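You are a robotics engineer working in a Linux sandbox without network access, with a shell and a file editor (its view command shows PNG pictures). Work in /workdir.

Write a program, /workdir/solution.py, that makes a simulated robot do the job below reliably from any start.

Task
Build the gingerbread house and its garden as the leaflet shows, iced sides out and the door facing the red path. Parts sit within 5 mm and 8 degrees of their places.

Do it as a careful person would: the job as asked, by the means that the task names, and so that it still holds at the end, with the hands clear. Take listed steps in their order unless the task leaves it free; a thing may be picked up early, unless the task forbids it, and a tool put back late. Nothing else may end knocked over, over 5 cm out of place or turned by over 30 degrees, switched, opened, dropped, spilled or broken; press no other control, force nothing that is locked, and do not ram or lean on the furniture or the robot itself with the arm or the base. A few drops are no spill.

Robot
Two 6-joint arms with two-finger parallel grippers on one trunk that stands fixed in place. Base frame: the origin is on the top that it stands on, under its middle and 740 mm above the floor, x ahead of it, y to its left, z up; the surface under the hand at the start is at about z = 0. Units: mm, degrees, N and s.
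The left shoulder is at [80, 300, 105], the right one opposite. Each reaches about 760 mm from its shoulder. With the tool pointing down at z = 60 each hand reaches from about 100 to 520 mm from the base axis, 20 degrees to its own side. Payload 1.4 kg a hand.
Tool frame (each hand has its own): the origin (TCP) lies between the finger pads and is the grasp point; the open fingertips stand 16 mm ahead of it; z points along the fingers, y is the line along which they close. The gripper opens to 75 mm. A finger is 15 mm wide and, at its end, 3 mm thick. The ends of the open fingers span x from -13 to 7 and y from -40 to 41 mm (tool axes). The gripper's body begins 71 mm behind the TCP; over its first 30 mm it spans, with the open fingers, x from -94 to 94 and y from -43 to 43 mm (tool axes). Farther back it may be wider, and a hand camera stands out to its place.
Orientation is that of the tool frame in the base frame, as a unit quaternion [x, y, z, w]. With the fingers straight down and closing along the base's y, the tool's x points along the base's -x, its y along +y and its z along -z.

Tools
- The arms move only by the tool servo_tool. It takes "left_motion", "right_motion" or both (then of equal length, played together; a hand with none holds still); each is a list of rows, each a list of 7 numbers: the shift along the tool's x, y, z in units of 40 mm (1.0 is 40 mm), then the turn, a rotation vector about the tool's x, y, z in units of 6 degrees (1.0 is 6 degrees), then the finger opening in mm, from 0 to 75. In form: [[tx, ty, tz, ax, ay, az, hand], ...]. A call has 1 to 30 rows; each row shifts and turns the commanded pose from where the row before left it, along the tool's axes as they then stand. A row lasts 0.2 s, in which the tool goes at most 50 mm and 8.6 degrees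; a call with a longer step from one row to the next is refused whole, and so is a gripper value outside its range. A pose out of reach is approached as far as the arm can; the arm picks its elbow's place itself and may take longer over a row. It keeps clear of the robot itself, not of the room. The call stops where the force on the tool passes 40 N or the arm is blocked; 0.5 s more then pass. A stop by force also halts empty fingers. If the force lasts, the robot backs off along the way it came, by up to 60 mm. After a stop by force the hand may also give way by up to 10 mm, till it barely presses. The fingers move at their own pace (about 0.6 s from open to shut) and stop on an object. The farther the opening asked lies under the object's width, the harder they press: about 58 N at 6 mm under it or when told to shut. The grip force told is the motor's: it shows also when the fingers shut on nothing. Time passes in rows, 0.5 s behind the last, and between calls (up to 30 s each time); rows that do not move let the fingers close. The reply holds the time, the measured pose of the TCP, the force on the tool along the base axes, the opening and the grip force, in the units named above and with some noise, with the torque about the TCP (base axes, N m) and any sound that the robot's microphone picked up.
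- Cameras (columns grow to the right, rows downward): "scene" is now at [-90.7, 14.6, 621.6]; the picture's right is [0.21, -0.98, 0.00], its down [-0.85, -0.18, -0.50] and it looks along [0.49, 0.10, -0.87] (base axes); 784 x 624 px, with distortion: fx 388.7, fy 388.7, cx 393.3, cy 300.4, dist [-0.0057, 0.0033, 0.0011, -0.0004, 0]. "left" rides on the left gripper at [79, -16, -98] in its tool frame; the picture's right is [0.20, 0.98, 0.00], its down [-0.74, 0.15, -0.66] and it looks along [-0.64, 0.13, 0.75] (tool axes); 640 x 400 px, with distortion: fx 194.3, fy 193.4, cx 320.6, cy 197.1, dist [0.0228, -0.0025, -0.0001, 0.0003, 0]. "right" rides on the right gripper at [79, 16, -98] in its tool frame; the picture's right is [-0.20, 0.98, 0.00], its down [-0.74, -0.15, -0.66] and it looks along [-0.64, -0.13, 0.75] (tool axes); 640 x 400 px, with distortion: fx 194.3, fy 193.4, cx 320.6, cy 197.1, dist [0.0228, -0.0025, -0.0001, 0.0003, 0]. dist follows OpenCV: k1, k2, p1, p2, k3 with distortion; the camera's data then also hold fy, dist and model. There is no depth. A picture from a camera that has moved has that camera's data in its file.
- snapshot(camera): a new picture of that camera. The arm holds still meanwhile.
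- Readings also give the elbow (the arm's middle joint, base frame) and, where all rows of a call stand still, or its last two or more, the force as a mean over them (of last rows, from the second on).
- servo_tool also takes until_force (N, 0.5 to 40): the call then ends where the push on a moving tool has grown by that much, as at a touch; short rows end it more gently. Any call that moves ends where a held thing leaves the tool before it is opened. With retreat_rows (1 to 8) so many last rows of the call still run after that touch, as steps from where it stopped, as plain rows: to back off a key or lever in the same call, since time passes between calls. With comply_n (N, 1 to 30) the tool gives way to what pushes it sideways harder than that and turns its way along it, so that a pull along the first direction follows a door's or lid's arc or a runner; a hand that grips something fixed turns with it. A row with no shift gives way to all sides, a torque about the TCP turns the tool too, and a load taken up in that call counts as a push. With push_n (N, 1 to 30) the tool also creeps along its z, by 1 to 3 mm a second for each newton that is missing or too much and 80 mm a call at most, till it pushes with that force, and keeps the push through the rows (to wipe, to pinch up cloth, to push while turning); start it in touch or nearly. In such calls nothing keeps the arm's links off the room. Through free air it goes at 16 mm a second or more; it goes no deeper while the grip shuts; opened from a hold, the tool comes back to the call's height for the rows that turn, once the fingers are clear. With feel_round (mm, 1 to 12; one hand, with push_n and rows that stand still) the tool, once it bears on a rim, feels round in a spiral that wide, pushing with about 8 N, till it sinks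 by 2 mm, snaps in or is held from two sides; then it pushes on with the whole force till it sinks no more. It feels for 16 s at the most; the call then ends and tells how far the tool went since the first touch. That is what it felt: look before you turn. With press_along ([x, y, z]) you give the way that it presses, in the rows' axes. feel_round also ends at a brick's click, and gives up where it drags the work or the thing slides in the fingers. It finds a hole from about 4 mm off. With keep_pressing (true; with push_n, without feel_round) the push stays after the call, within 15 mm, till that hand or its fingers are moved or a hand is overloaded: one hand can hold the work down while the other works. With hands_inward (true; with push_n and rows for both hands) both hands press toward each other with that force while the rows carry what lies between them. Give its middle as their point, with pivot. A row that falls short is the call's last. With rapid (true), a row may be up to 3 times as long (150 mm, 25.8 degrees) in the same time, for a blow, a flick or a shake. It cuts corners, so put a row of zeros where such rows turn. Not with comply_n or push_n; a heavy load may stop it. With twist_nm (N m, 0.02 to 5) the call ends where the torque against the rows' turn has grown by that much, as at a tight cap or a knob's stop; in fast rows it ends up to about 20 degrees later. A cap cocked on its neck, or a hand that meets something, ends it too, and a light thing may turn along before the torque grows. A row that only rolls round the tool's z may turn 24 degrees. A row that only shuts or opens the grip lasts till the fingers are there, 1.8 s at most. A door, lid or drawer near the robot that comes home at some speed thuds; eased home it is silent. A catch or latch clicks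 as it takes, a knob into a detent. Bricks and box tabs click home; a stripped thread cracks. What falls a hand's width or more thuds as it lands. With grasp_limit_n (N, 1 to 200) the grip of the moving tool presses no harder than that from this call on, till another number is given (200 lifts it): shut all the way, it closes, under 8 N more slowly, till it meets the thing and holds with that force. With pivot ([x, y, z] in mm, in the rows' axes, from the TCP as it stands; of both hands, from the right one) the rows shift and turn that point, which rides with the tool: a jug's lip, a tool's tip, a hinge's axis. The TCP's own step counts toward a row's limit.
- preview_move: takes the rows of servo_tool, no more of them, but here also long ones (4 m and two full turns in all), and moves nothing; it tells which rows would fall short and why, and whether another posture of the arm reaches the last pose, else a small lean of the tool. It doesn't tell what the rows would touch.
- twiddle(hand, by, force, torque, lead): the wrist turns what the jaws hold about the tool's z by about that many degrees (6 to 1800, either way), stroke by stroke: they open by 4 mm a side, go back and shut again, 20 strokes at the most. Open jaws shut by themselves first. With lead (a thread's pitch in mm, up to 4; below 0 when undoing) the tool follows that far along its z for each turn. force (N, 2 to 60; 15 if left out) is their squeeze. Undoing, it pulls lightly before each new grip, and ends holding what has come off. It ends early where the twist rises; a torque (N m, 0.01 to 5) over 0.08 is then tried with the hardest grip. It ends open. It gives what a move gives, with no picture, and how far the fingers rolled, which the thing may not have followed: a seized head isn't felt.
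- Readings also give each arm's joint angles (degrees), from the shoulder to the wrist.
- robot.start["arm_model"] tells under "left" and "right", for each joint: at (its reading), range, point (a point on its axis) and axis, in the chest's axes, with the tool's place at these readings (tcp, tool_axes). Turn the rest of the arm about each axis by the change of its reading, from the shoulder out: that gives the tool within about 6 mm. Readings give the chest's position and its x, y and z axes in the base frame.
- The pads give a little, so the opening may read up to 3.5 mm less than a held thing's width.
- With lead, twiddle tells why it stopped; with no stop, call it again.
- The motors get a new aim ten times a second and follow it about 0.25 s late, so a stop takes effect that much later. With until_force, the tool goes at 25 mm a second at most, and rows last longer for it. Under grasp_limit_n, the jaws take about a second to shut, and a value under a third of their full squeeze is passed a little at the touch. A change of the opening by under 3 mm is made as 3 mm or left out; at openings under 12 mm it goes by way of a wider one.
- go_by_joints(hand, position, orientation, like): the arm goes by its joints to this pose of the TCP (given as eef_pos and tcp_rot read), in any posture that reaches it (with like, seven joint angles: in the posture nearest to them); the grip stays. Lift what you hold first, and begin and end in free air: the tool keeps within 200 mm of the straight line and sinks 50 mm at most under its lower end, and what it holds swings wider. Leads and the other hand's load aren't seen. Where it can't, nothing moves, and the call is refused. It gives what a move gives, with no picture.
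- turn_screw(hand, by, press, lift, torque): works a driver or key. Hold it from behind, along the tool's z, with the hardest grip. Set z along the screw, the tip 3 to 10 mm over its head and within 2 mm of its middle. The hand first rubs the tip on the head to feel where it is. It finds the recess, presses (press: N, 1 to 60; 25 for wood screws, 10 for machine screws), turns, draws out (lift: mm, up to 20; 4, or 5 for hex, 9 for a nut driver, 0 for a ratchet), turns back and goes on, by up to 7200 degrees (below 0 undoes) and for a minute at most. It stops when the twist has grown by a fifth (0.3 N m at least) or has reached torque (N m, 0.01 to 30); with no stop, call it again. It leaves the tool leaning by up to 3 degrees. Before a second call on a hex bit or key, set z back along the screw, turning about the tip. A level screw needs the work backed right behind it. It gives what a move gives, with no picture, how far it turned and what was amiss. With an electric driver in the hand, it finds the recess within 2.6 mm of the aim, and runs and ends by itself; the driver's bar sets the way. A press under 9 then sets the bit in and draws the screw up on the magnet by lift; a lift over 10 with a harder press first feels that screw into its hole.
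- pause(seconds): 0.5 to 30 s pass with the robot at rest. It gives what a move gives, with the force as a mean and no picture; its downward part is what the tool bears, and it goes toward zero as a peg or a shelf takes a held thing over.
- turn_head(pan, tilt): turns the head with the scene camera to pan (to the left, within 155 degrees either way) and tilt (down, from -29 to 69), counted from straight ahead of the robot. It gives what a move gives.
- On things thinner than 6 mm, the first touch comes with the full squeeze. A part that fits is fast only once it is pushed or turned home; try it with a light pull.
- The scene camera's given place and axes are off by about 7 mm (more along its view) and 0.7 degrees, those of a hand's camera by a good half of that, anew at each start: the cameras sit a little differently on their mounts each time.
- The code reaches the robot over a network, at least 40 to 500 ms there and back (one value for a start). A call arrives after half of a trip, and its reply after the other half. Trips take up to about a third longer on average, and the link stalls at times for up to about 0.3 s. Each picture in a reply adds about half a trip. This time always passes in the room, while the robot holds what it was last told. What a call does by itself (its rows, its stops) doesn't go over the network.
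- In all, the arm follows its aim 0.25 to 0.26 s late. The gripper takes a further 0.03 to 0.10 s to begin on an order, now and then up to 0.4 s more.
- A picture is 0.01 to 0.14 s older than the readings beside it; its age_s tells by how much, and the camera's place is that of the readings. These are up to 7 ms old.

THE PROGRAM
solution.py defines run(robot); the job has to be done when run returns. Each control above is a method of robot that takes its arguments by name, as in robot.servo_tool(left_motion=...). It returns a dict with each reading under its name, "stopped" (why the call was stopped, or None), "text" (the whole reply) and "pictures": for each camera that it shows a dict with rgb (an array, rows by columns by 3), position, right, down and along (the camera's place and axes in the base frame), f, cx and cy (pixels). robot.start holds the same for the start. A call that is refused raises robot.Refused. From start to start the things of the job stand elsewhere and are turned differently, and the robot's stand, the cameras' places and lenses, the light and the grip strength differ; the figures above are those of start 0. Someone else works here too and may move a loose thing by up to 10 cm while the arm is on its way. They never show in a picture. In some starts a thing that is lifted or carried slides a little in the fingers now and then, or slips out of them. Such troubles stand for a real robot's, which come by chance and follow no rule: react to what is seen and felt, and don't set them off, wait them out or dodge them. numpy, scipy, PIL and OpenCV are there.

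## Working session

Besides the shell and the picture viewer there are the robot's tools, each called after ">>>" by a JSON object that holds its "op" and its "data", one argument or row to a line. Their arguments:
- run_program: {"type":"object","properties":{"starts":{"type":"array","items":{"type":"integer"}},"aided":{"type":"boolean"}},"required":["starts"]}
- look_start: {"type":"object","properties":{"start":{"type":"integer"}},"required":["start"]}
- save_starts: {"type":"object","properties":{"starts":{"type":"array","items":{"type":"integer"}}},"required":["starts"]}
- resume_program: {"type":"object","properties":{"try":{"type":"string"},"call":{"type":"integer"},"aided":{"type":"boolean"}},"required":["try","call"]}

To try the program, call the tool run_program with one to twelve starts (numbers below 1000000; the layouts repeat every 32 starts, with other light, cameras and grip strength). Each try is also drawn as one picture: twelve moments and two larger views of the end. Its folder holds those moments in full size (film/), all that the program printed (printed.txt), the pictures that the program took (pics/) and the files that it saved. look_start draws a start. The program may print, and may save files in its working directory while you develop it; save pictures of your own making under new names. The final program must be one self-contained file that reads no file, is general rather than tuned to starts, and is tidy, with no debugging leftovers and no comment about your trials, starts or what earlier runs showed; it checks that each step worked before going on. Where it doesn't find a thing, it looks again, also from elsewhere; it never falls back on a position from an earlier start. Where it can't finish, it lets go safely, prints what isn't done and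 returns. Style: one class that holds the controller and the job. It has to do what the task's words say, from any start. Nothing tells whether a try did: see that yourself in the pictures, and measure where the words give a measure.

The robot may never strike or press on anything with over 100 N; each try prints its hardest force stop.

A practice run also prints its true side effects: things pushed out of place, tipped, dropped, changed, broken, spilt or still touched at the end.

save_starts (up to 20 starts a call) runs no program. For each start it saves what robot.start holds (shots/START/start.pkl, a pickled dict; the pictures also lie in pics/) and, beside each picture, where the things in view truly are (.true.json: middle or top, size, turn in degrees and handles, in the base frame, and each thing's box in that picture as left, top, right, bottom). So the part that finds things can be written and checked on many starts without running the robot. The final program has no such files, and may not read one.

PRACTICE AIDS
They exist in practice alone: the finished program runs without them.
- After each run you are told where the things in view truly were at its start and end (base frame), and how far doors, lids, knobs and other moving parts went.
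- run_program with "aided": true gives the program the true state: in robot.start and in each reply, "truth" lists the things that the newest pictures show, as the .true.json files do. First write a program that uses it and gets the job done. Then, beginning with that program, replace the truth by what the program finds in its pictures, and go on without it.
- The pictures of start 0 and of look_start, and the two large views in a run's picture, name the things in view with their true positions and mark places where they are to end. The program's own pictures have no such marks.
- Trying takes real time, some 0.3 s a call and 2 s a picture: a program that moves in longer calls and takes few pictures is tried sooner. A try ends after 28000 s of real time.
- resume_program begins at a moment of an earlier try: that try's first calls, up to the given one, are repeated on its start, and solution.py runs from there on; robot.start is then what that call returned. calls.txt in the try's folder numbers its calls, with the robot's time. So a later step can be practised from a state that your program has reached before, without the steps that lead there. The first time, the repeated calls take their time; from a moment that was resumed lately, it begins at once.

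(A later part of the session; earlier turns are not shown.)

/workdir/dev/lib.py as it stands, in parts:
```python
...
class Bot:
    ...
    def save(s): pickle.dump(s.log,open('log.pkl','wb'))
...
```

>>> {"op": "run_program", "data": {
  "starts": [413,394,410,411,414,415,402,406,388,397],
  "aided": false
}}

```text
start 413: the program ran to its end; ended at 2001 s after 1029 calls; force stops 0; side effects: none; picture: runs/043_start413/film.png
truly, at the start (base frame, mm): snow board middle [330.0, 160.0, 9.0], turned -93.0 degrees; front gable middle [388.0, 565.0, 68.0], turned 7.0 degrees; side wall middle [403.0, 439.0, 40.0], turned 7.0 degrees; roof panel middle [242.0, 224.0, 31.0], turned -68.0 degrees; lower tree half middle [457.0, -39.0, 39.0], turned 0.0 degrees; upper tree half middle [457.0, -167.0, 45.0], turned 0.0 degrees; garden fence middle [381.0, -39.0, 27.0], turned 0.0 degrees; back gable middle [396.0, 503.0, 68.0], turned 7.0 degrees; side wall middle [410.0, 376.0, 40.0], turned 7.0 degrees; roof panel middle [183.0, 542.0, 29.0], turned 58.0 degrees; lower tree half middle [457.0, -103.0, 39.0], turned 0.0 degrees; upper tree half middle [457.0, -231.0, 45.0], turned 0.0 degrees; garden fence middle [381.0, -103.0, 27.0], turned 0.0 degrees; gingerbread man middle [381.0, -167.0, 37.0], turned 0.0 degrees; candy stick middle [235.0, -135.0, 26.0], turned -90.0 degrees; red lollipop middle [539.0, -237.0, 8.0], turned 114.0 degrees
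truly, at the end (base frame, mm): snow board middle [330.0, 160.0, 9.0], turned -93.0 degrees; front gable middle [297.0, 162.0, 70.0], turned -93.0 degrees; roof panel middle [357.0, 116.0, 108.0], turned 87.0 degrees; lower tree half middle [282.0, 267.0, 41.0], turned -93.0 degrees; upper tree half middle [282.0, 266.0, 59.0], turned -3.0 degrees; garden fence middle [242.0, 216.0, 29.0], turned -93.0 degrees; back gable middle [417.0, 156.0, 70.0], turned 87.0 degrees; side wall middle [356.0, 107.0, 42.0], turned -3.0 degrees; roof panel middle [359.0, 202.0, 108.0], turned -93.0 degrees; lower tree half middle [272.0, 56.0, 41.0], turned 87.0 degrees; upper tree half middle [272.0, 55.0, 59.0], turned -3.0 degrees; garden fence middle [238.0, 111.0, 29.0], turned 87.0 degrees; gingerbread man middle [240.0, 164.0, 39.0], turned 87.0 degrees; candy stick middle [358.0, 159.0, 140.0], turned -3.0 degrees; red lollipop middle [355.0, 266.0, 40.0], turned 103.0 degrees; orange lollipop middle [409.0, 264.0, 40.0], turned 6.0 degrees
The house and its garden are built.

start 394: the program ran to its end; ended at 2019 s after 1100 calls; force stops 0; side effects: none; picture: runs/043_start394/film.png
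truly, at the start (base frame, mm): snow board middle [339.0, 171.0, 9.0], turned -103.0 degrees; front gable middle [401.0, 570.0, 68.0], turned -2.0 degrees; side wall middle [397.0, 443.0, 40.0], turned -2.0 degrees; roof panel middle [231.0, 152.0, 31.0], turned -153.0 degrees; lower tree half middle [457.0, -39.0, 39.0], turned 0.0 degrees; upper tree half middle [457.0, -167.0, 45.0], turned 0.0 degrees; garden fence middle [381.0, -39.0, 27.0], turned 0.0 degrees; back gable middle [399.0, 507.0, 68.0], turned -2.0 degrees; side wall middle [394.0, 379.0, 40.0], turned -2.0 degrees; roof panel middle [206.0, 601.0, 29.0], turned -154.0 degrees; lower tree half middle [457.0, -103.0, 39.0], turned 0.0 degrees; upper tree half middle [457.0, -231.0, 45.0], turned 0.0 degrees; garden fence middle [381.0, -103.0, 27.0], turned 0.0 degrees; gingerbread man middle [381.0, -167.0, 37.0], turned 0.0 degrees; candy stick middle [235.0, -135.0, 26.0], turned -90.0 degrees; red lollipop middle [577.0, -153.0, 8.0], turned 81.0 degrees
truly, at the end (base frame, mm): snow board middle [340.0, 171.0, 9.0], turned -103.0 degrees; front gable middle [308.0, 179.0, 70.0], turned -104.0 degrees; roof panel middle [356.0, 123.0, 108.0], turned 77.0 degrees; lower tree half middle [314.0, 285.0, 41.0], turned -103.0 degrees; upper tree half middle [315.0, 285.0, 59.0], turned -14.0 degrees; garden fence middle [264.0, 243.0, 29.0], turned -103.0 degrees; back gable middle [425.0, 151.0, 70.0], turned 77.0 degrees; roof panel middle [376.0, 207.0, 108.0], turned 77.0 degrees; lower tree half middle [263.0, 79.0, 41.0], turned 77.0 degrees; upper tree half middle [263.0, 78.0, 59.0], turned -13.0 degrees; garden fence middle [239.0, 141.0, 29.0], turned 77.0 degrees; gingerbread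 man middle [252.0, 191.0, 39.0], turned 75.0 degrees; candy stick middle [367.0, 165.0, 140.0], turned -13.0 degrees; red lollipop middle [384.0, 272.0, 40.0], turned 90.0 degrees; orange lollipop middle [437.0, 259.0, 40.0], turned 36.0 degrees; yellow gumdrop middle [317.0, 64.0, 21.0], turned -5.0 degrees
The house and its garden are built.

start 410: the program ran to its end; ended at 1954 s after 1028 calls; force stops 0; side effects: none; picture: runs/043_start410/film.png
truly, at the start (base frame, mm): snow board middle [346.0, 159.0, 9.0], turned -93.0 degrees; front gable middle [400.0, 565.0, 68.0], turned 4.0 degrees; side wall middle [410.0, 439.0, 40.0], turned 4.0 degrees; roof panel middle [421.0, 655.0, 13.0], turned 100.0 degrees; lower tree half middle [457.0, -39.0, 39.0], turned 0.0 degrees; upper tree half middle [457.0, -167.0, 45.0], turned 0.0 degrees; garden fence middle [381.0, -39.0, 27.0], turned 0.0 degrees; back gable middle [405.0, 503.0, 68.0], turned 4.0 degrees; side wall middle [414.0, 375.0, 40.0], turned 4.0 degrees; roof panel middle [156.0, 535.0, 26.0], turned 7.0 degrees; lower tree half middle [457.0, -103.0, 39.0], turned 0.0 degrees; upper tree half middle [457.0, -231.0, 45.0], turned 0.0 degrees; garden fence middle [381.0, -103.0, 27.0], turned 0.0 degrees; gingerbread man middle [381.0, -167.0, 37.0], turned 0.0 degrees; candy stick middle [235.0, -135.0, 26.0], turned -90.0 degrees; red lollipop middle [307.0, -315.0, 8.0], turned 120.0 degrees
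truly, at the end (base frame, mm): snow board middle [346.0, 159.0, 9.0], turned -93.0 degrees; front gable middle [314.0, 161.0, 70.0], turned -93.0 degrees; roof panel middle [378.0, 201.0, 108.0], turned 87.0 degrees; lower tree half middle [300.0, 268.0, 41.0], turned -93.0 degrees; upper tree half middle [300.0, 268.0, 59.0], turned -3.0 degrees; garden fence middle [259.0, 216.0, 29.0], turned -92.0 degrees; back gable middle [434.0, 155.0, 70.0], turned 87.0 degrees; side wall middle [372.0, 106.0, 42.0], turned -3.0 degrees; roof panel middle [371.0, 115.0, 108.0], turned 87.0 degrees; lower tree half middle [287.0, 56.0, 41.0], turned 87.0 degrees; upper tree half middle [287.0, 57.0, 59.0], turned -3.0 degrees; garden fence middle [253.0, 110.0, 29.0], turned 87.0 degrees; gingerbread man middle [256.0, 164.0, 39.0], turned 86.0 degrees; candy stick middle [376.0, 158.0, 140.0], turned -3.0 degrees; red lollipop middle [372.0, 265.0, 40.0], turned 125.0 degrees; orange lollipop middle [427.0, 262.0, 40.0], turned 6.0 degrees
Trying again: the roof is not where it was seen
The house and its garden are built.

start 411: the program ran to its end; ended at 1836 s after 944 calls; force stops 0; side effects: none; picture: runs/043_start411/film.png
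truly, at the start (base frame, mm): snow board middle [310.0, 181.0, 9.0], turned -86.0 degrees; front gable middle [381.0, 589.0, 68.0], turned 7.0 degrees; side wall middle [395.0, 463.0, 40.0], turned 7.0 degrees; roof panel middle [214.0, 171.0, 31.0], turned -143.0 degrees; lower tree half middle [457.0, -39.0, 39.0], turned 0.0 degrees; upper tree half middle [457.0, -167.0, 45.0], turned 0.0 degrees; garden fence middle [381.0, -39.0, 27.0], turned 0.0 degrees; back gable middle [388.0, 526.0, 68.0], turned 7.0 degrees; side wall middle [403.0, 399.0, 40.0], turned 7.0 degrees; roof panel middle [180.0, 490.0, 29.0], turned 150.0 degrees; lower tree half middle [457.0, -103.0, 39.0], turned 0.0 degrees; upper tree half middle [457.0, -231.0, 45.0], turned 0.0 degrees; garden fence middle [381.0, -103.0, 27.0], turned 0.0 degrees; gingerbread man middle [381.0, -167.0, 37.0], turned 0.0 degrees; candy stick middle [235.0, -135.0, 26.0], turned -90.0 degrees; red lollipop middle [427.0, -329.0, 8.0], turned -89.0 degrees
truly, at the end (base frame, mm): snow board middle [310.0, 181.0, 9.0], turned -86.0 degrees; front gable middle [278.0, 179.0, 70.0], turned -86.0 degrees; roof panel middle [342.0, 140.0, 108.0], turned 94.0 degrees; lower tree half middle [252.0, 282.0, 41.0], turned -86.0 degrees; upper tree half middle [253.0, 282.0, 59.0], turned 4.0 degrees; garden fence middle [217.0, 226.0, 29.0], turned -86.0 degrees; back gable middle [398.0, 187.0, 70.0], turned 94.0 degrees; roof panel middle [337.0, 226.0, 108.0], turned 94.0 degrees; lower tree half middle [266.0, 72.0, 41.0], turned 94.0 degrees; upper tree half middle [266.0, 73.0, 59.0], turned 4.0 degrees; garden fence middle [224.0, 122.0, 29.0], turned 94.0 degrees; gingerbread man middle [221.0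, 173.0, 39.0], turned 94.0 degrees; candy stick middle [342.0, 183.0, 140.0], turned 4.0 degrees; red lollipop middle [323.0, 290.0, 40.0], turned 11.0 degrees; orange lollipop middle [378.0, 293.0, 40.0], turned 15.0 degrees; yellow gumdrop middle [322.0, 71.0, 21.0], turned 90.0 degrees
The house and its garden are built.

start 414: the program ran to its end; ended at 2214 s after 1201 calls; force stops 0; side effects: none; picture: runs/043_start414/film.png
truly, at the start (base frame, mm): snow board middle [315.0, 114.0, 9.0], turned -87.0 degrees; front gable middle [386.0, 521.0, 68.0], turned 4.0 degrees; side wall middle [396.0, 395.0, 40.0], turned 4.0 degrees; roof panel middle [174.0, 57.0, 24.0], turned -6.0 degrees; lower tree half middle [457.0, -89.0, 39.0], turned 0.0 degrees; upper tree half middle [457.0, -217.0, 45.0], turned 0.0 degrees; garden fence middle [381.0, -89.0, 27.0], turned 0.0 degrees; back gable middle [391.0, 459.0, 68.0], turned 4.0 degrees; side wall middle [400.0, 331.0, 40.0], turned 4.0 degrees; roof panel middle [218.0, 509.0, 29.0], turned 65.0 degrees; lower tree half middle [457.0, -153.0, 39.0], turned 0.0 degrees; upper tree half middle [457.0, -281.0, 45.0], turned 0.0 degrees; garden fence middle [381.0, -153.0, 27.0], turned 0.0 degrees; gingerbread man middle [381.0, -217.0, 37.0], turned 0.0 degrees; candy stick middle [235.0, -185.0, 26.0], turned -90.0 degrees; red lollipop middle [326.0, -355.0, 8.0], turned 106.0 degrees
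truly, at the end (base frame, mm): snow board middle [315.0, 114.0, 9.0], turned -87.0 degrees; front gable middle [282.0, 113.0, 70.0], turned -87.0 degrees; side wall middle [340.0, 167.0, 42.0], turned -178.0 degrees; roof panel middle [344.0, 73.0, 108.0], turned -87.0 degrees; lower tree half middle [259.0, 217.0, 41.0], turned -87.0 degrees; upper tree half middle [259.0, 217.0, 59.0], turned 3.0 degrees; garden fence middle [223.0, 162.0, 29.0], turned -88.0 degrees; back gable middle [402.0, 118.0, 70.0], turned 93.0 degrees; roof panel middle [342.0, 159.0, 108.0], turned 93.0 degrees; lower tree half middle [267.0, 6.0, 41.0], turned 93.0 degrees; upper tree half middle [267.0, 7.0, 59.0], turned 3.0 degrees; garden fence middle [227.0, 57.0, 29.0], turned 93.0 degrees; gingerbread man middle [225.0, 109.0, 39.0], turned 93.0 degrees; candy stick middle [347.0, 116.0, 140.0], turned 3.0 degrees; red lollipop middle [329.0, 222.0, 40.0], turned 132.0 degrees; orange lollipop middle [385.0, 225.0, 40.0], turned 67.0 degrees
The house and its garden are built.

start 415: the program ran to its end; ended at 1821 s after 964 calls; force stops 0; side effects: none; picture: runs/043_start415/film.png
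truly, at the start (base frame, mm): snow board middle [310.0, -144.0, 9.0], turned -90.0 degrees; front gable middle [420.0, 261.0, 68.0], turned -4.0 degrees; side wall middle [410.0, 135.0, 40.0], turned -4.0 degrees; roof panel middle [162.0, -47.0, 25.0], turned -106.0 degrees; lower tree half middle [457.0, -339.0, 39.0], turned 0.0 degrees; upper tree half middle [457.0, -467.0, 45.0], turned 0.0 degrees; garden fence middle [381.0, -339.0, 27.0], turned 0.0 degrees; back gable middle [415.0, 199.0, 68.0], turned -4.0 degrees; side wall middle [406.0, 71.0, 40.0], turned -4.0 degrees; roof panel middle [208.0, 241.0, 29.0], turned -92.0 degrees; lower tree half middle [457.0, -403.0, 39.0], turned 0.0 degrees; upper tree half middle [457.0, -531.0, 45.0], turned 0.0 degrees; garden fence middle [381.0, -403.0, 27.0], turned 0.0 degrees; gingerbread man middle [381.0, -467.0, 37.0], turned 0.0 degrees; candy stick middle [235.0, -435.0, 26.0], turned -90.0 degrees; red lollipop middle [246.0, -631.0, 8.0], turned 126.0 degrees
truly, at the end (base frame, mm): snow board middle [310.0, -144.0, 9.0], turned -90.0 degrees; front gable middle [277.0, -143.0, 70.0], turned -90.0 degrees; roof panel middle [337.0, -186.0, 108.0], turned 90.0 degrees; lower tree half middle [257.0, -39.0, 41.0], turned 90.0 degrees; upper tree half middle [257.0, -39.0, 59.0], turned 0.0 degrees; garden fence middle [219.0, -92.0, 29.0], turned 90.0 degrees; back gable middle [397.0, -144.0, 70.0], turned 90.0 degrees; roof panel middle [337.0, -100.0, 108.0], turned -90.0 degrees; lower tree half middle [256.0, -251.0, 41.0], turned 90.0 degrees; upper tree half middle [257.0, -250.0, 59.0], turned 0.0 degrees; garden fence middle [219.0, -197.0, 29.0], turned 90.0 degrees; gingerbread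 man middle [220.0, -143.0, 39.0], turned 89.0 degrees; candy stick middle [336.0, -143.0, 140.0], turned 0.0 degrees; red lollipop middle [330.0, -37.0, 40.0], turned 102.0 degrees; orange lollipop middle [386.0, -37.0, 40.0], turned -24.0 degrees; yellow gumdrop middle [312.0, -255.0, 21.0], turned 0.0 degrees
The house and its garden are built.

start 402: the program ran to its end; ended at 2017 s after 1004 calls; force stops 0; side effects: none; picture: runs/043_start402/film.png
truly, at the start (base frame, mm): snow board middle [320.0, 124.0, 9.0], turned -91.0 degrees; front gable middle [411.0, 512.0, 68.0], turned -1.0 degrees; side wall middle [409.0, 386.0, 40.0], turned -1.0 degrees; roof panel middle [231.0, 262.0, 31.0], turned 140.0 degrees; lower tree half middle [457.0, -89.0, 39.0], turned 0.0 degrees; upper tree half middle [457.0, -217.0, 45.0], turned 0.0 degrees; garden fence middle [381.0, -89.0, 27.0], turned 0.0 degrees; back gable middle [410.0, 450.0, 68.0], turned -1.0 degrees; side wall middle [408.0, 322.0, 40.0], turned -1.0 degrees; roof panel middle [217.0, 504.0, 29.0], turned -90.0 degrees; lower tree half middle [457.0, -153.0, 39.0], turned 0.0 degrees; upper tree half middle [457.0, -281.0, 45.0], turned 0.0 degrees; garden fence middle [381.0, -153.0, 27.0], turned 0.0 degrees; gingerbread man middle [381.0, -217.0, 37.0], turned 0.0 degrees; candy stick middle [235.0, -185.0, 26.0], turned -90.0 degrees; red lollipop middle [111.0, 36.0, 8.0], turned 150.0 degrees
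truly, at the end (base frame, mm): snow board middle [320.0, 124.0, 9.0], turned -91.0 degrees; front gable middle [287.0, 125.0, 70.0], turned -91.0 degrees; roof panel middle [349.0, 81.0, 108.0], turned 89.0 degrees; lower tree half middle [271.0, 230.0, 41.0], turned -91.0 degrees; upper tree half middle [273.0, 230.0, 59.0], turned -1.0 degrees; garden fence middle [231.0, 179.0, 29.0], turned -91.0 degrees; back gable middle [408.0, 124.0, 70.0], turned 89.0 degrees; side wall middle [348.0, 72.0, 42.0], turned -1.0 degrees; roof panel middle [350.0, 167.0, 108.0], turned -91.0 degrees; lower tree half middle [266.0, 20.0, 41.0], turned 89.0 degrees; upper tree half middle [266.0, 21.0, 59.0], turned -1.0 degrees; garden fence middle [229.0, 73.0, 29.0], turned 89.0 degrees; gingerbread man middle [231.0, 127.0, 39.0], turned 89.0 degrees; candy stick middle [351.0, 124.0, 140.0], turned -1.0 degrees; red lollipop middle [343.0, 232.0, 40.0], turned -67.0 degrees; orange lollipop middle [398.0, 231.0, 40.0], turned 38.0 degrees
Trying again: no way to take the roof to its place
Trying again: no way to take the roof to its place
The house and its garden are built.

start 406: the program ran to its end; ended at 2152 s after 1051 calls; force stops 0; side effects: none; picture: runs/043_start406/film.png
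truly, at the start (base frame, mm): snow board middle [325.0, -210.0, 9.0], turned -92.0 degrees; front gable middle [422.0, 177.0, 68.0], turned -2.0 degrees; side wall middle [418.0, 50.0, 40.0], turned -2.0 degrees; roof panel middle [201.0, -27.0, 29.0], turned -179.0 degrees; lower tree half middle [457.0, -439.0, 39.0], turned 0.0 degrees; upper tree half middle [457.0, -567.0, 45.0], turned 0.0 degrees; garden fence middle [381.0, -439.0, 27.0], turned 0.0 degrees; back gable middle [420.0, 114.0, 68.0], turned -2.0 degrees; side wall middle [416.0, -14.0, 40.0], turned -2.0 degrees; roof panel middle [179.0, 181.0, 27.0], turned -162.0 degrees; lower tree half middle [457.0, -503.0, 39.0], turned 0.0 degrees; upper tree half middle [457.0, -631.0, 45.0], turned 0.0 degrees; garden fence middle [381.0, -503.0, 27.0], turned 0.0 degrees; gingerbread man middle [381.0, -567.0, 37.0], turned 0.0 degrees; candy stick middle [235.0, -535.0, 26.0], turned -90.0 degrees; red lollipop middle [636.0, -496.0, 8.0], turned 44.0 degrees
truly, at the end (base frame, mm): snow board middle [325.0, -210.0, 9.0], turned -92.0 degrees; front gable middle [291.0, -208.0, 70.0], turned -92.0 degrees; side wall middle [354.0, -161.0, 42.0], turned 178.0 degrees; roof panel middle [352.0, -253.0, 108.0], turned 88.0 degrees; lower tree half middle [277.0, -103.0, 41.0], turned 88.0 degrees; upper tree half middle [277.0, -103.0, 59.0], turned -1.0 degrees; garden fence middle [237.0, -155.0, 29.0], turned 88.0 degrees; back gable middle [413.0, -212.0, 70.0], turned 88.0 degrees; roof panel middle [353.0, -167.0, 108.0], turned -92.0 degrees; lower tree half middle [270.0, -314.0, 41.0], turned 88.0 degrees; upper tree half middle [270.0, -314.0, 59.0], turned -1.0 degrees; garden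 fence middle [233.0, -260.0, 29.0], turned 88.0 degrees; gingerbread man middle [235.0, -206.0, 39.0], turned 88.0 degrees; candy stick middle [352.0, -210.0, 140.0], turned -2.0 degrees; red lollipop middle [348.0, -103.0, 40.0], turned -21.0 degrees; orange lollipop middle [403.0, -104.0, 40.0], turned 64.0 degrees
Trying again: cannot find the red lollipop
The house and its garden are built.

start 388: the program ran to its end; ended at 2150 s after 1111 calls; force stops 0; side effects: none; picture: runs/043_start388/film.png
truly, at the start (base frame, mm): snow board middle [353.0, -136.0, 9.0], turned -90.0 degrees; front gable middle [402.0, 274.0, 68.0], turned -4.0 degrees; side wall middle [392.0, 147.0, 40.0], turned -4.0 degrees; roof panel middle [243.0, -95.0, 30.0], turned 76.0 degrees; lower tree half middle [457.0, -339.0, 39.0], turned 0.0 degrees; upper tree half middle [457.0, -467.0, 45.0], turned 0.0 degrees; garden fence middle [381.0, -339.0, 27.0], turned 0.0 degrees; back gable middle [397.0, 211.0, 68.0], turned -4.0 degrees; side wall middle [387.0, 84.0, 40.0], turned -4.0 degrees; roof panel middle [249.0, 255.0, 29.0], turned -94.0 degrees; lower tree half middle [457.0, -403.0, 39.0], turned 0.0 degrees; upper tree half middle [457.0, -531.0, 45.0], turned 0.0 degrees; garden fence middle [381.0, -403.0, 27.0], turned 0.0 degrees; gingerbread man middle [381.0, -467.0, 37.0], turned 0.0 degrees; candy stick middle [235.0, -435.0, 26.0], turned -90.0 degrees; red lollipop middle [343.0, -648.0, 8.0], turned 87.0 degrees
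truly, at the end (base frame, mm): snow board middle [353.0, -136.0, 9.0], turned -90.0 degrees; front gable middle [320.0, -136.0, 70.0], turned -91.0 degrees; roof panel middle [380.0, -179.0, 108.0], turned -90.0 degrees; lower tree half middle [302.0, -29.0, 41.0], turned 90.0 degrees; upper tree half middle [303.0, -30.0, 59.0], turned 0.0 degrees; garden fence middle [264.0, -84.0, 29.0], turned 90.0 degrees; back gable middle [441.0, -136.0, 70.0], turned 90.0 degrees; side wall middle [381.0, -188.0, 42.0], turned 0.0 degrees; roof panel middle [381.0, -93.0, 108.0], turned -90.0 degrees; lower tree half middle [301.0, -242.0, 41.0], turned 90.0 degrees; upper tree half middle [301.0, -241.0, 59.0], turned 0.0 degrees; garden fence middle [263.0, -188.0, 29.0], turned 89.0 degrees; gingerbread man middle [264.0, -135.0, 39.0], turned 90.0 degrees; candy stick middle [382.0, -136.0, 140.0], turned 0.0 degrees; red lollipop middle [374.0, -28.0, 40.0], turned 107.0 degrees; orange lollipop middle [428.0, -28.0, 40.0], turned 41.0 degrees
The house and its garden are built.

start 397: the program ran to its end; ended at 1925 s after 886 calls; force stops 0; side effects: none; picture: runs/043_start397/film.png
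truly, at the start (base frame, mm): snow board middle [348.0, -148.0, 9.0], turned -90.0 degrees; front gable middle [389.0, 260.0, 68.0], turned 6.0 degrees; side wall middle [402.0, 134.0, 40.0], turned 6.0 degrees; roof panel middle [167.0, 9.0, 27.0], turned 135.0 degrees; lower tree half middle [457.0, -339.0, 39.0], turned 0.0 degrees; upper tree half middle [457.0, -467.0, 45.0], turned 0.0 degrees; garden fence middle [381.0, -339.0, 27.0], turned 0.0 degrees; back gable middle [395.0, 197.0, 68.0], turned 6.0 degrees; side wall middle [409.0, 70.0, 40.0], turned 6.0 degrees; roof panel middle [205.0, 306.0, 24.0], turned -29.0 degrees; lower tree half middle [457.0, -403.0, 39.0], turned 0.0 degrees; upper tree half middle [457.0, -531.0, 45.0], turned 0.0 degrees; garden fence middle [381.0, -403.0, 27.0], turned 0.0 degrees; gingerbread man middle [381.0, -467.0, 37.0], turned 0.0 degrees; candy stick middle [235.0, -435.0, 26.0], turned -90.0 degrees; red lollipop middle [408.0, -642.0, 8.0], turned 38.0 degrees
truly, at the end (base frame, mm): snow board middle [348.0, -148.0, 9.0], turned -90.0 degrees; front gable middle [315.0, -147.0, 70.0], turned -90.0 degrees; roof panel middle [376.0, -189.0, 108.0], turned 90.0 degrees; lower tree half middle [295.0, -41.0, 41.0], turned 90.0 degrees; upper tree half middle [295.0, -41.0, 59.0], turned 1.0 degrees; garden fence middle [257.0, -96.0, 29.0], turned 91.0 degrees; back gable middle [435.0, -146.0, 70.0], turned 90.0 degrees; roof panel middle [375.0, -104.0, 108.0], turned -90.0 degrees; lower tree half middle [296.0, -253.0, 41.0], turned 90.0 degrees; upper tree half middle [297.0, -253.0, 59.0], turned 0.0 degrees; garden fence middle [258.0, -201.0, 29.0], turned 90.0 degrees; gingerbread man middle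 [258.0, -148.0, 39.0], turned 90.0 degrees; candy stick middle [376.0, -146.0, 140.0], turned 0.0 degrees; red lollipop middle [367.0, -40.0, 40.0], turned -24.0 degrees; orange lollipop middle [422.0, -39.0, 40.0], turned -9.0 degrees; yellow gumdrop middle [352.0, -258.0, 21.0], turned 25.0 degrees
The house and its garden are built.
```

```bash
cd /workdir; cmp solution.py backup/house_043.py && echo same; cmp solution.py runs/043_start413/solution.py && echo ran; cat dev/gum.py; cat > /tmp/chk.py <<'EOF'
import numpy as np
D={
413:((330,160,-93),"fg 297 162 70 -93;roof 357 116 108 87;lt 282 267 41 -93;ut 282 266 59 -3;fence 242 216 29 -93;bg 417 156 70 87;wall 356 107 42 -3;roof 359 202 108 -93;lt 272 56 41 87;ut 272 55 59 -3;fence 238 111 29 87;man 240 164 39 87;stick 358 159 140 -3;red 355 266 40 0;orange 409 264 40 0"),
394:((340,171,-103),"fg 308 179 70 -104;roof 356 123 108 77;lt 314 285 41 -103;ut 315 285 59 -14;fence 264 243 29 -103;bg 425 151 70 77;roof 376 207 108 77;lt 263 79 41 77;ut 263 78 59 -13;fence 239 141 29 77;man 252 191 39 75;stick 367 165 140 -13;red 384 272 40 0;orange 437 259 40 0;yellow 317 64 21 0"),
410:((346,159,-93),"fg 314 161 70 -93;roof 378 201 108 87;lt 300 268 41 -93;ut 300 268 59 -3;fence 259 216 29 -92;bg 434 155 70 87;wall 372 106 42 -3;roof 371 115 108 87;lt 287 56 41 87;ut 287 57 59 -3;fence 253 110 29 87;man 256 164 39 86;stick 376 158 140 -3;red 372 265 40 0;orange 427 262 40 0"),
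411:((310,181,-86),"fg 278 179 70 -86;roof 342 140 108 94;lt 252 282 41 -86;ut 253 282 59 4;fence 217 226 29 -86;bg 398 187 70 94;roof 337 226 108 94;lt 266 72 41 94;ut 266 73 59 4;fence 224 122 29 94;man 221 173 39 94;stick 342 183 140 4;red 323 290 40 0;orange 378 293 40 0;yellow 322 71 21 0"),
414:((315,114,-87),"fg 282 113 70 -87;wall 340 167 42 -178;roof 344 73 108 -87;lt 259 217 41 -87;ut 259 217 59 3;fence 223 162 29 -88;bg 402 118 70 93;roof 342 159 108 93;lt 267 6 41 93;ut 267 7 59 3;fence 227 57 29 93;man 225 109 39 93;stick 347 116 140 3;red 329 222 40 0;orange 385 225 40 0"),
415:((310,-144,-90),"fg 277 -143 70 -90;roof 337 -186 108 90;lt 257 -39 41 90;ut 257 -39 59 0;fence 219 -92 29 90;bg 397 -144 70 90;roof 337 -100 108 -90;lt 256 -251 41 90;ut 257 -250 59 0;fence 219 -197 29 90;man 220 -143 39 89;stick 336 -143 140 0;red 330 -37 40 0;orange 386 -37 40 0;yellow 312 -255 21 0"),
402:((320,124,-91),"fg 287 125 70 -91;roof 349 81 108 89;lt 271 230 41 -91;ut 273 230 59 -1;fence 231 179 29 -91;bg 408 124 70 89;wall 348 72 42 -1;roof 350 167 108 -91;lt 266 20 41 89;ut 266 21 59 -1;fence 229 73 29 89;man 231 127 39 89;stick 351 124 140 -1;red 343 232 40 0;orange 398 231 40 0"),
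406:((325,-210,-92),"fg 291 -208 70 -92;wall 354 -161 42 178;roof 352 -253 108 88;lt 277 -103 41 88;ut 277 -103 59 -1;fence 237 -155 29 88;bg 413 -212 70 88;roof 353 -167 108 -92;lt 270 -314 41 88;ut 270 -314 59 -1;fence 233 -260 29 88;man 235 -206 39 88;stick 352 -210 140 -2;red 348 -103 40 0;orange 403 -104 40 0"),
388:((353,-136,-90),"fg 320 -136 70 -91;roof 380 -179 108 -90;lt 302 -29 41 90;ut 303 -30 59 0;fence 264 -84 29 90;bg 441 -136 70 90;wall 381 -188 42 0;roof 381 -93 108 -90;lt 301 -242 41 90;ut 301 -241 59 0;fence 263 -188 29 89;man 264 -135 39 90;stick 382 -136 140 0;red 374 -28 40 0;orange 428 -28 40 0"),
397:((348,-148,-90),"fg 315 -147 70 -90;roof 376 -189 108 90;lt 295 -41 41 90;ut 295 -41 59 1;fence 257 -96 29 91;bg 435 -146 70 90;roof 375 -104 108 -90;lt 296 -253 41 90;ut 297 -253 59 0;fence 258 -201 29 90;man 258 -148 39 90;stick 376 -146 140 0;red 367 -40 40 0;orange 422 -39 40 0;yellow 352 -258 21 0")}
S=dict(fg=(-32.1,0,70,0),bg=(88.9,0,70,0),wall=(29.45,51.7,42,90),roof=(29.45,43,108,0),stick=(29.45,0,140,90),lt=(-50.7,106.5,41,0),ut=(-50.7,106.5,59,90),fence=(-88.9,52.4,29,0),man=(-88.9,0,39,0),orange=(76.5,108,40,None),red=(21.7,108.1,40,None),yellow=(4.2,110.1,21,None))
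for s,((bx,by,bt),t) in D.items():
    a=np.radians(bt+90); R=np.array([[np.cos(a),np.sin(a)],[-np.sin(a),np.cos(a)]]); out=[]; turn=0
    for e in t.split(';'):
        n,*v=e.split(); x,y,z,yaw=map(float,v); p=R@[x-bx,y-by]; sx,sy,sz,st=S[n]
        out.append((np.linalg.norm([p[0]+.9-sx,abs(p[1])-sy,z-sz]),n))
        if st is not None: turn=max(turn,abs((yaw-bt-st+90)%180-90))
    out.sort(reverse=True); print(s,' '.join('%s %.1f'%(n,d) for d,n in out[:3]),'| turn',turn)
EOF
python /tmp/chk.py
```

```text
same
ran
# gum.py run [start:x,y,yaw ...] : latest close-up of the gumdrops and of the lollipops for each start of a run
import sys,glob,json,re,numpy as np,cv2
run=sys.argv[1]; given={int(a.split(':')[0]):[float(v) for v in a.split(':')[1].split(',')] for a in sys.argv[2:]}
def board(s):
    if s in given: return given[s]
    for f in glob.glob('/workdir/shots/%d/**/*.true.json'%(s%32),recursive=True):
        for t in json.load(open(f))['things']:
            if t['name']=='snow board': return t['centre'][:2]+[t['yaw']]
tiles=[]
for d in sorted(glob.glob('/workdir/runs/%s_start*'%run)):
    s=int(d.split('start')[1]); x,y,yaw=board(s); a=np.radians(yaw+90); R=np.array([[np.cos(a),-np.sin(a)],[np.sin(a),np.cos(a)]])
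    F=sorted(glob.glob(d+'/pics/*.json'),key=lambda f:int(re.search(r'/(\d+)_',f[len(d):])[1]))
    P=np.array([[*(R@[u,-110]+[x,y]),26] for u in (84,44,4)]); best=None
    for k,f in enumerate(F):
        if 'true' in f or 'scene' in f: continue
        c=json.load(open(f)); M=np.array([c['right'],c['down'],c['along']]); L=(P-c['position'])@M.T
        if L[:,2].min()<30: continue
        px=L[:,:2]/L[:,2:]*c['f']+[c['cx'],c['cy']]; side=(R.T@(np.array(c['position'][:2])-[x,y]))
        if px.min()<30 or px[:,0].max()>610 or px[:,1].max()>370 or side[1]>-90 or side[0]<-60 and c['position'][2]<200: continue
        score=np.linalg.norm(px[0]-px[2])-(len(F)-k)*0.8
        if best is None or score>best[0]: best=(score,f,px,len(F)-k)
    if best is None: print(s,'none'); continue
    _,f,px,back=best; im=cv2.imread(f[:-5]+'.png'); m=px.mean(0); r=max(np.linalg.norm(px[0]-px[2])*0.95,30)
    t=cv2.warpAffine(im,np.array([[150/r,0,150-m[0]*150/r],[0,150/r,150-m[1]*150/r]]),(300,300),flags=cv2.INTER_CUBIC)
    cv2.putText(t,'%d (-%d)'%(s,back),(4,18),0,.6,(255,255,0),2); tiles.append(t)
tiles+=[np.zeros((300,300,3),np.uint8)]*(-len(tiles)%5)
cv2.imwrite('/tmp/v.png',np.vstack([np.hstack(tiles[k:k+5]) for k in range(0,len(tiles),5)]))
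413 ut 3.7 lt 2.9 orange 2.2 | turn 0
394 ut 2.9 lt 2.8 roof 2.2 | turn 2.0
410 ut 2.5 lt 2.0 stick 1.6 | turn 1.0
411 stick 3.5 ut 2.5 lt 1.9 | turn 0
414 stick 3.5 ut 2.9 lt 2.3 | turn 1.0
415 stick 2.7 lt 2.5 ut 2.1 | turn 1.0
402 ut 3.1 ut 2.6 stick 2.5 | turn 0
406 roof 2.3 wall 2.1 stick 1.8 | turn 1.0
388 ut 1.7 ut 1.6 roof 1.6 | turn 1.0
397 bg 2.2 stick 2.1 roof 2.1 | turn 1.0
```

```bash
cd /workdir; python - <<'EOF'
from PIL import Image, ImageDraw
W=Image.new('RGB',(1800,1200))
for i,s in enumerate([413,394,410,411,414,415,402,406,388,397]):
    import glob
    f=sorted(glob.glob('runs/043_start%d/film/*.png'%s))[-1]; im=Image.open(f); 
    if i==0: print(im.size)
    im=im.resize((450,400)); ImageDraw.Draw(im).text((4,4),str(s),fill='yellow'); W.paste(im,((i%4)*450,(i//4)*400))
W.save('/tmp/v.png')
EOF
```

```text
(640, 400)
```

View /tmp/v.png

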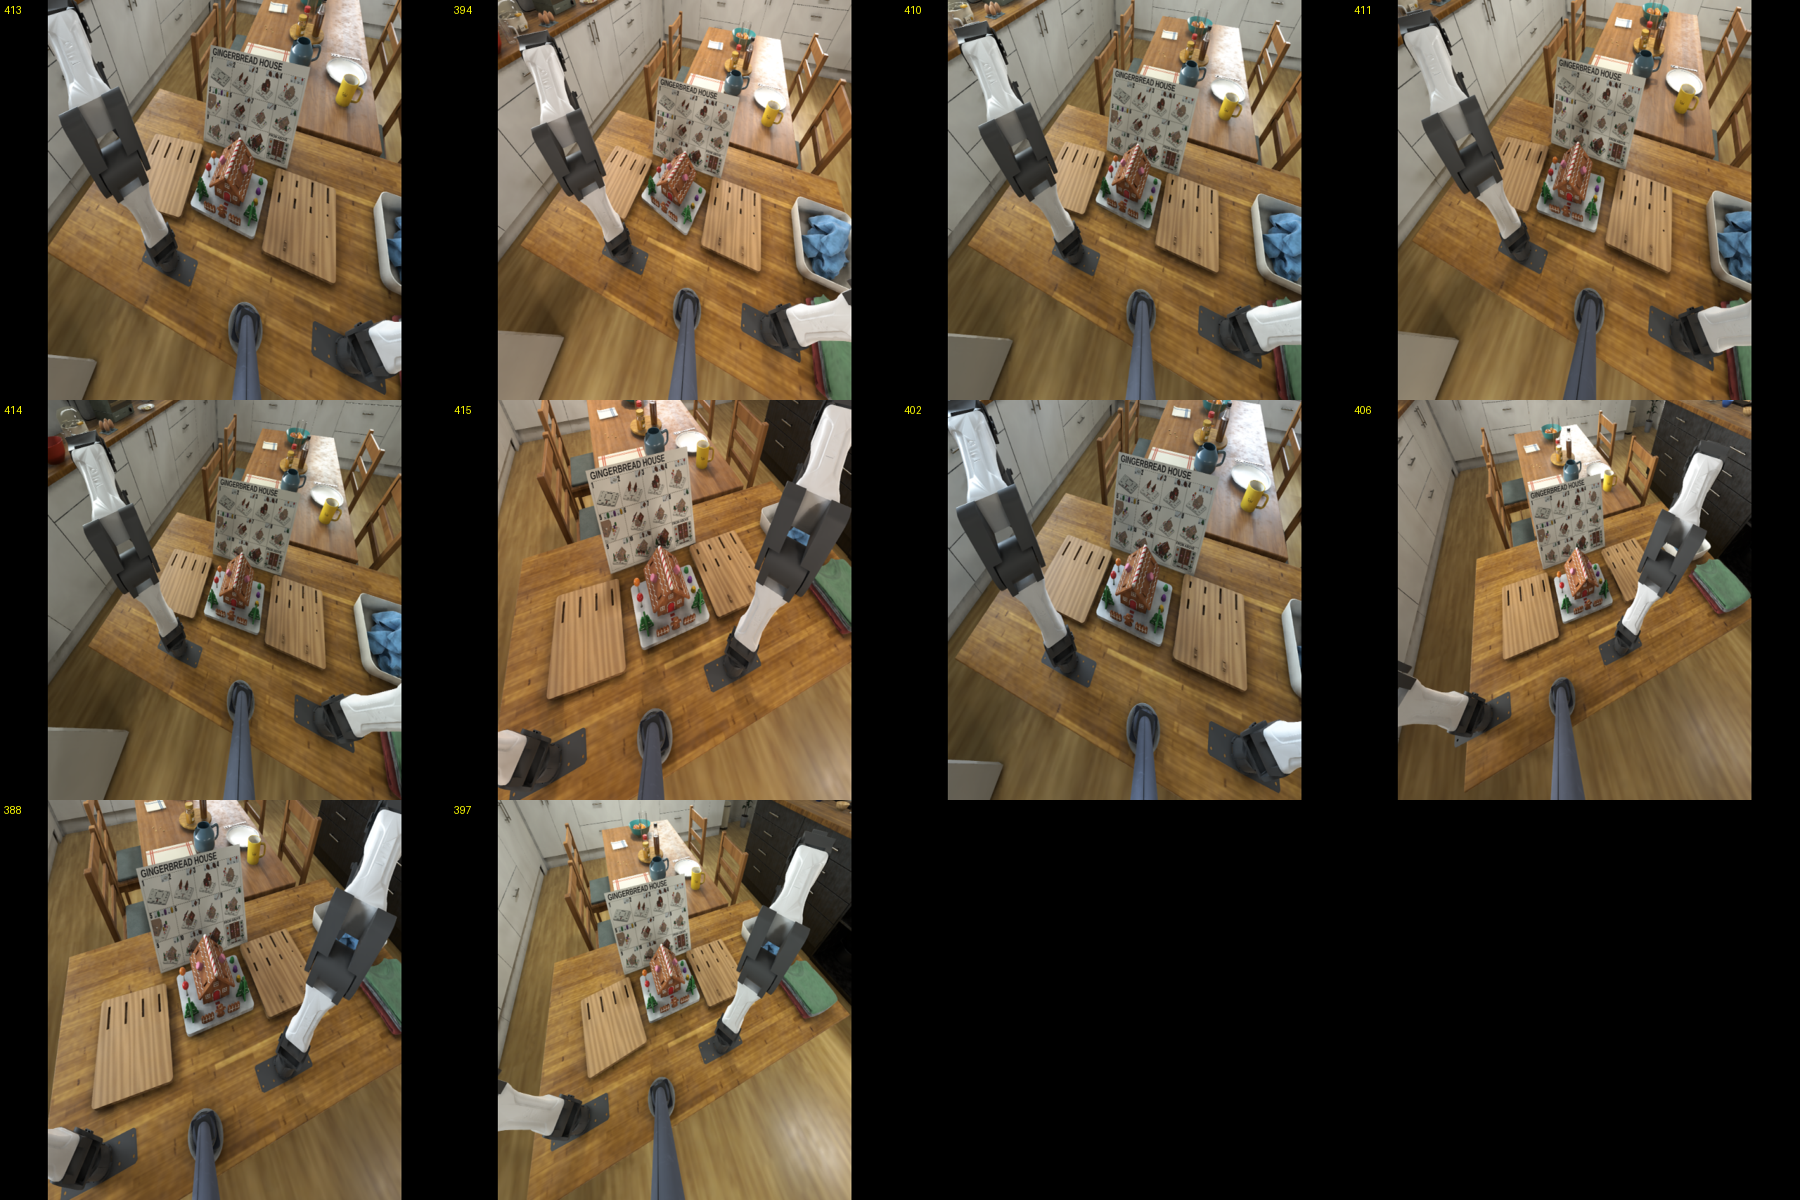

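```bash
cd /workdir; cmp solution.py backup/house_043.py && echo same; wc -l solution.py; python -m pyflakes solution.py 2>&1 | head; grep -n "open(\|imwrite\|np.save\|truth\|pickle" solution.py | head; cd dev; python gum.py 043 413:330,160,-93 394:340,171,-103 410:346,159,-93 411:310,181,-86 414:315,114,-87 415:310,-144,-90 402:320,124,-91 406:325,-210,-92 388:353,-136,-90 397:348,-148,-90; ls -la /tmp/v.png
```

```text
same
2529 solution.py
python3.13: No module named pyflakes
-rw-r--r-- 1 agent agent 1151649 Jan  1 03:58 /tmp/v.png
```

View /tmp/v.png

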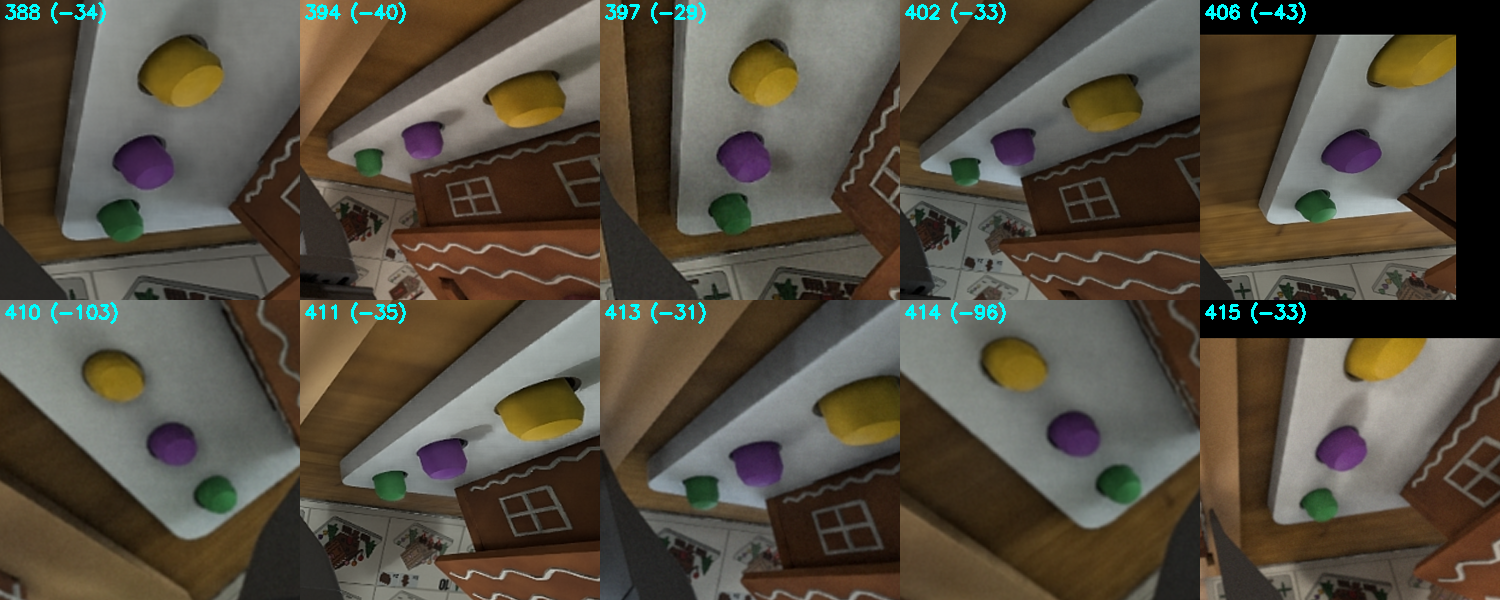

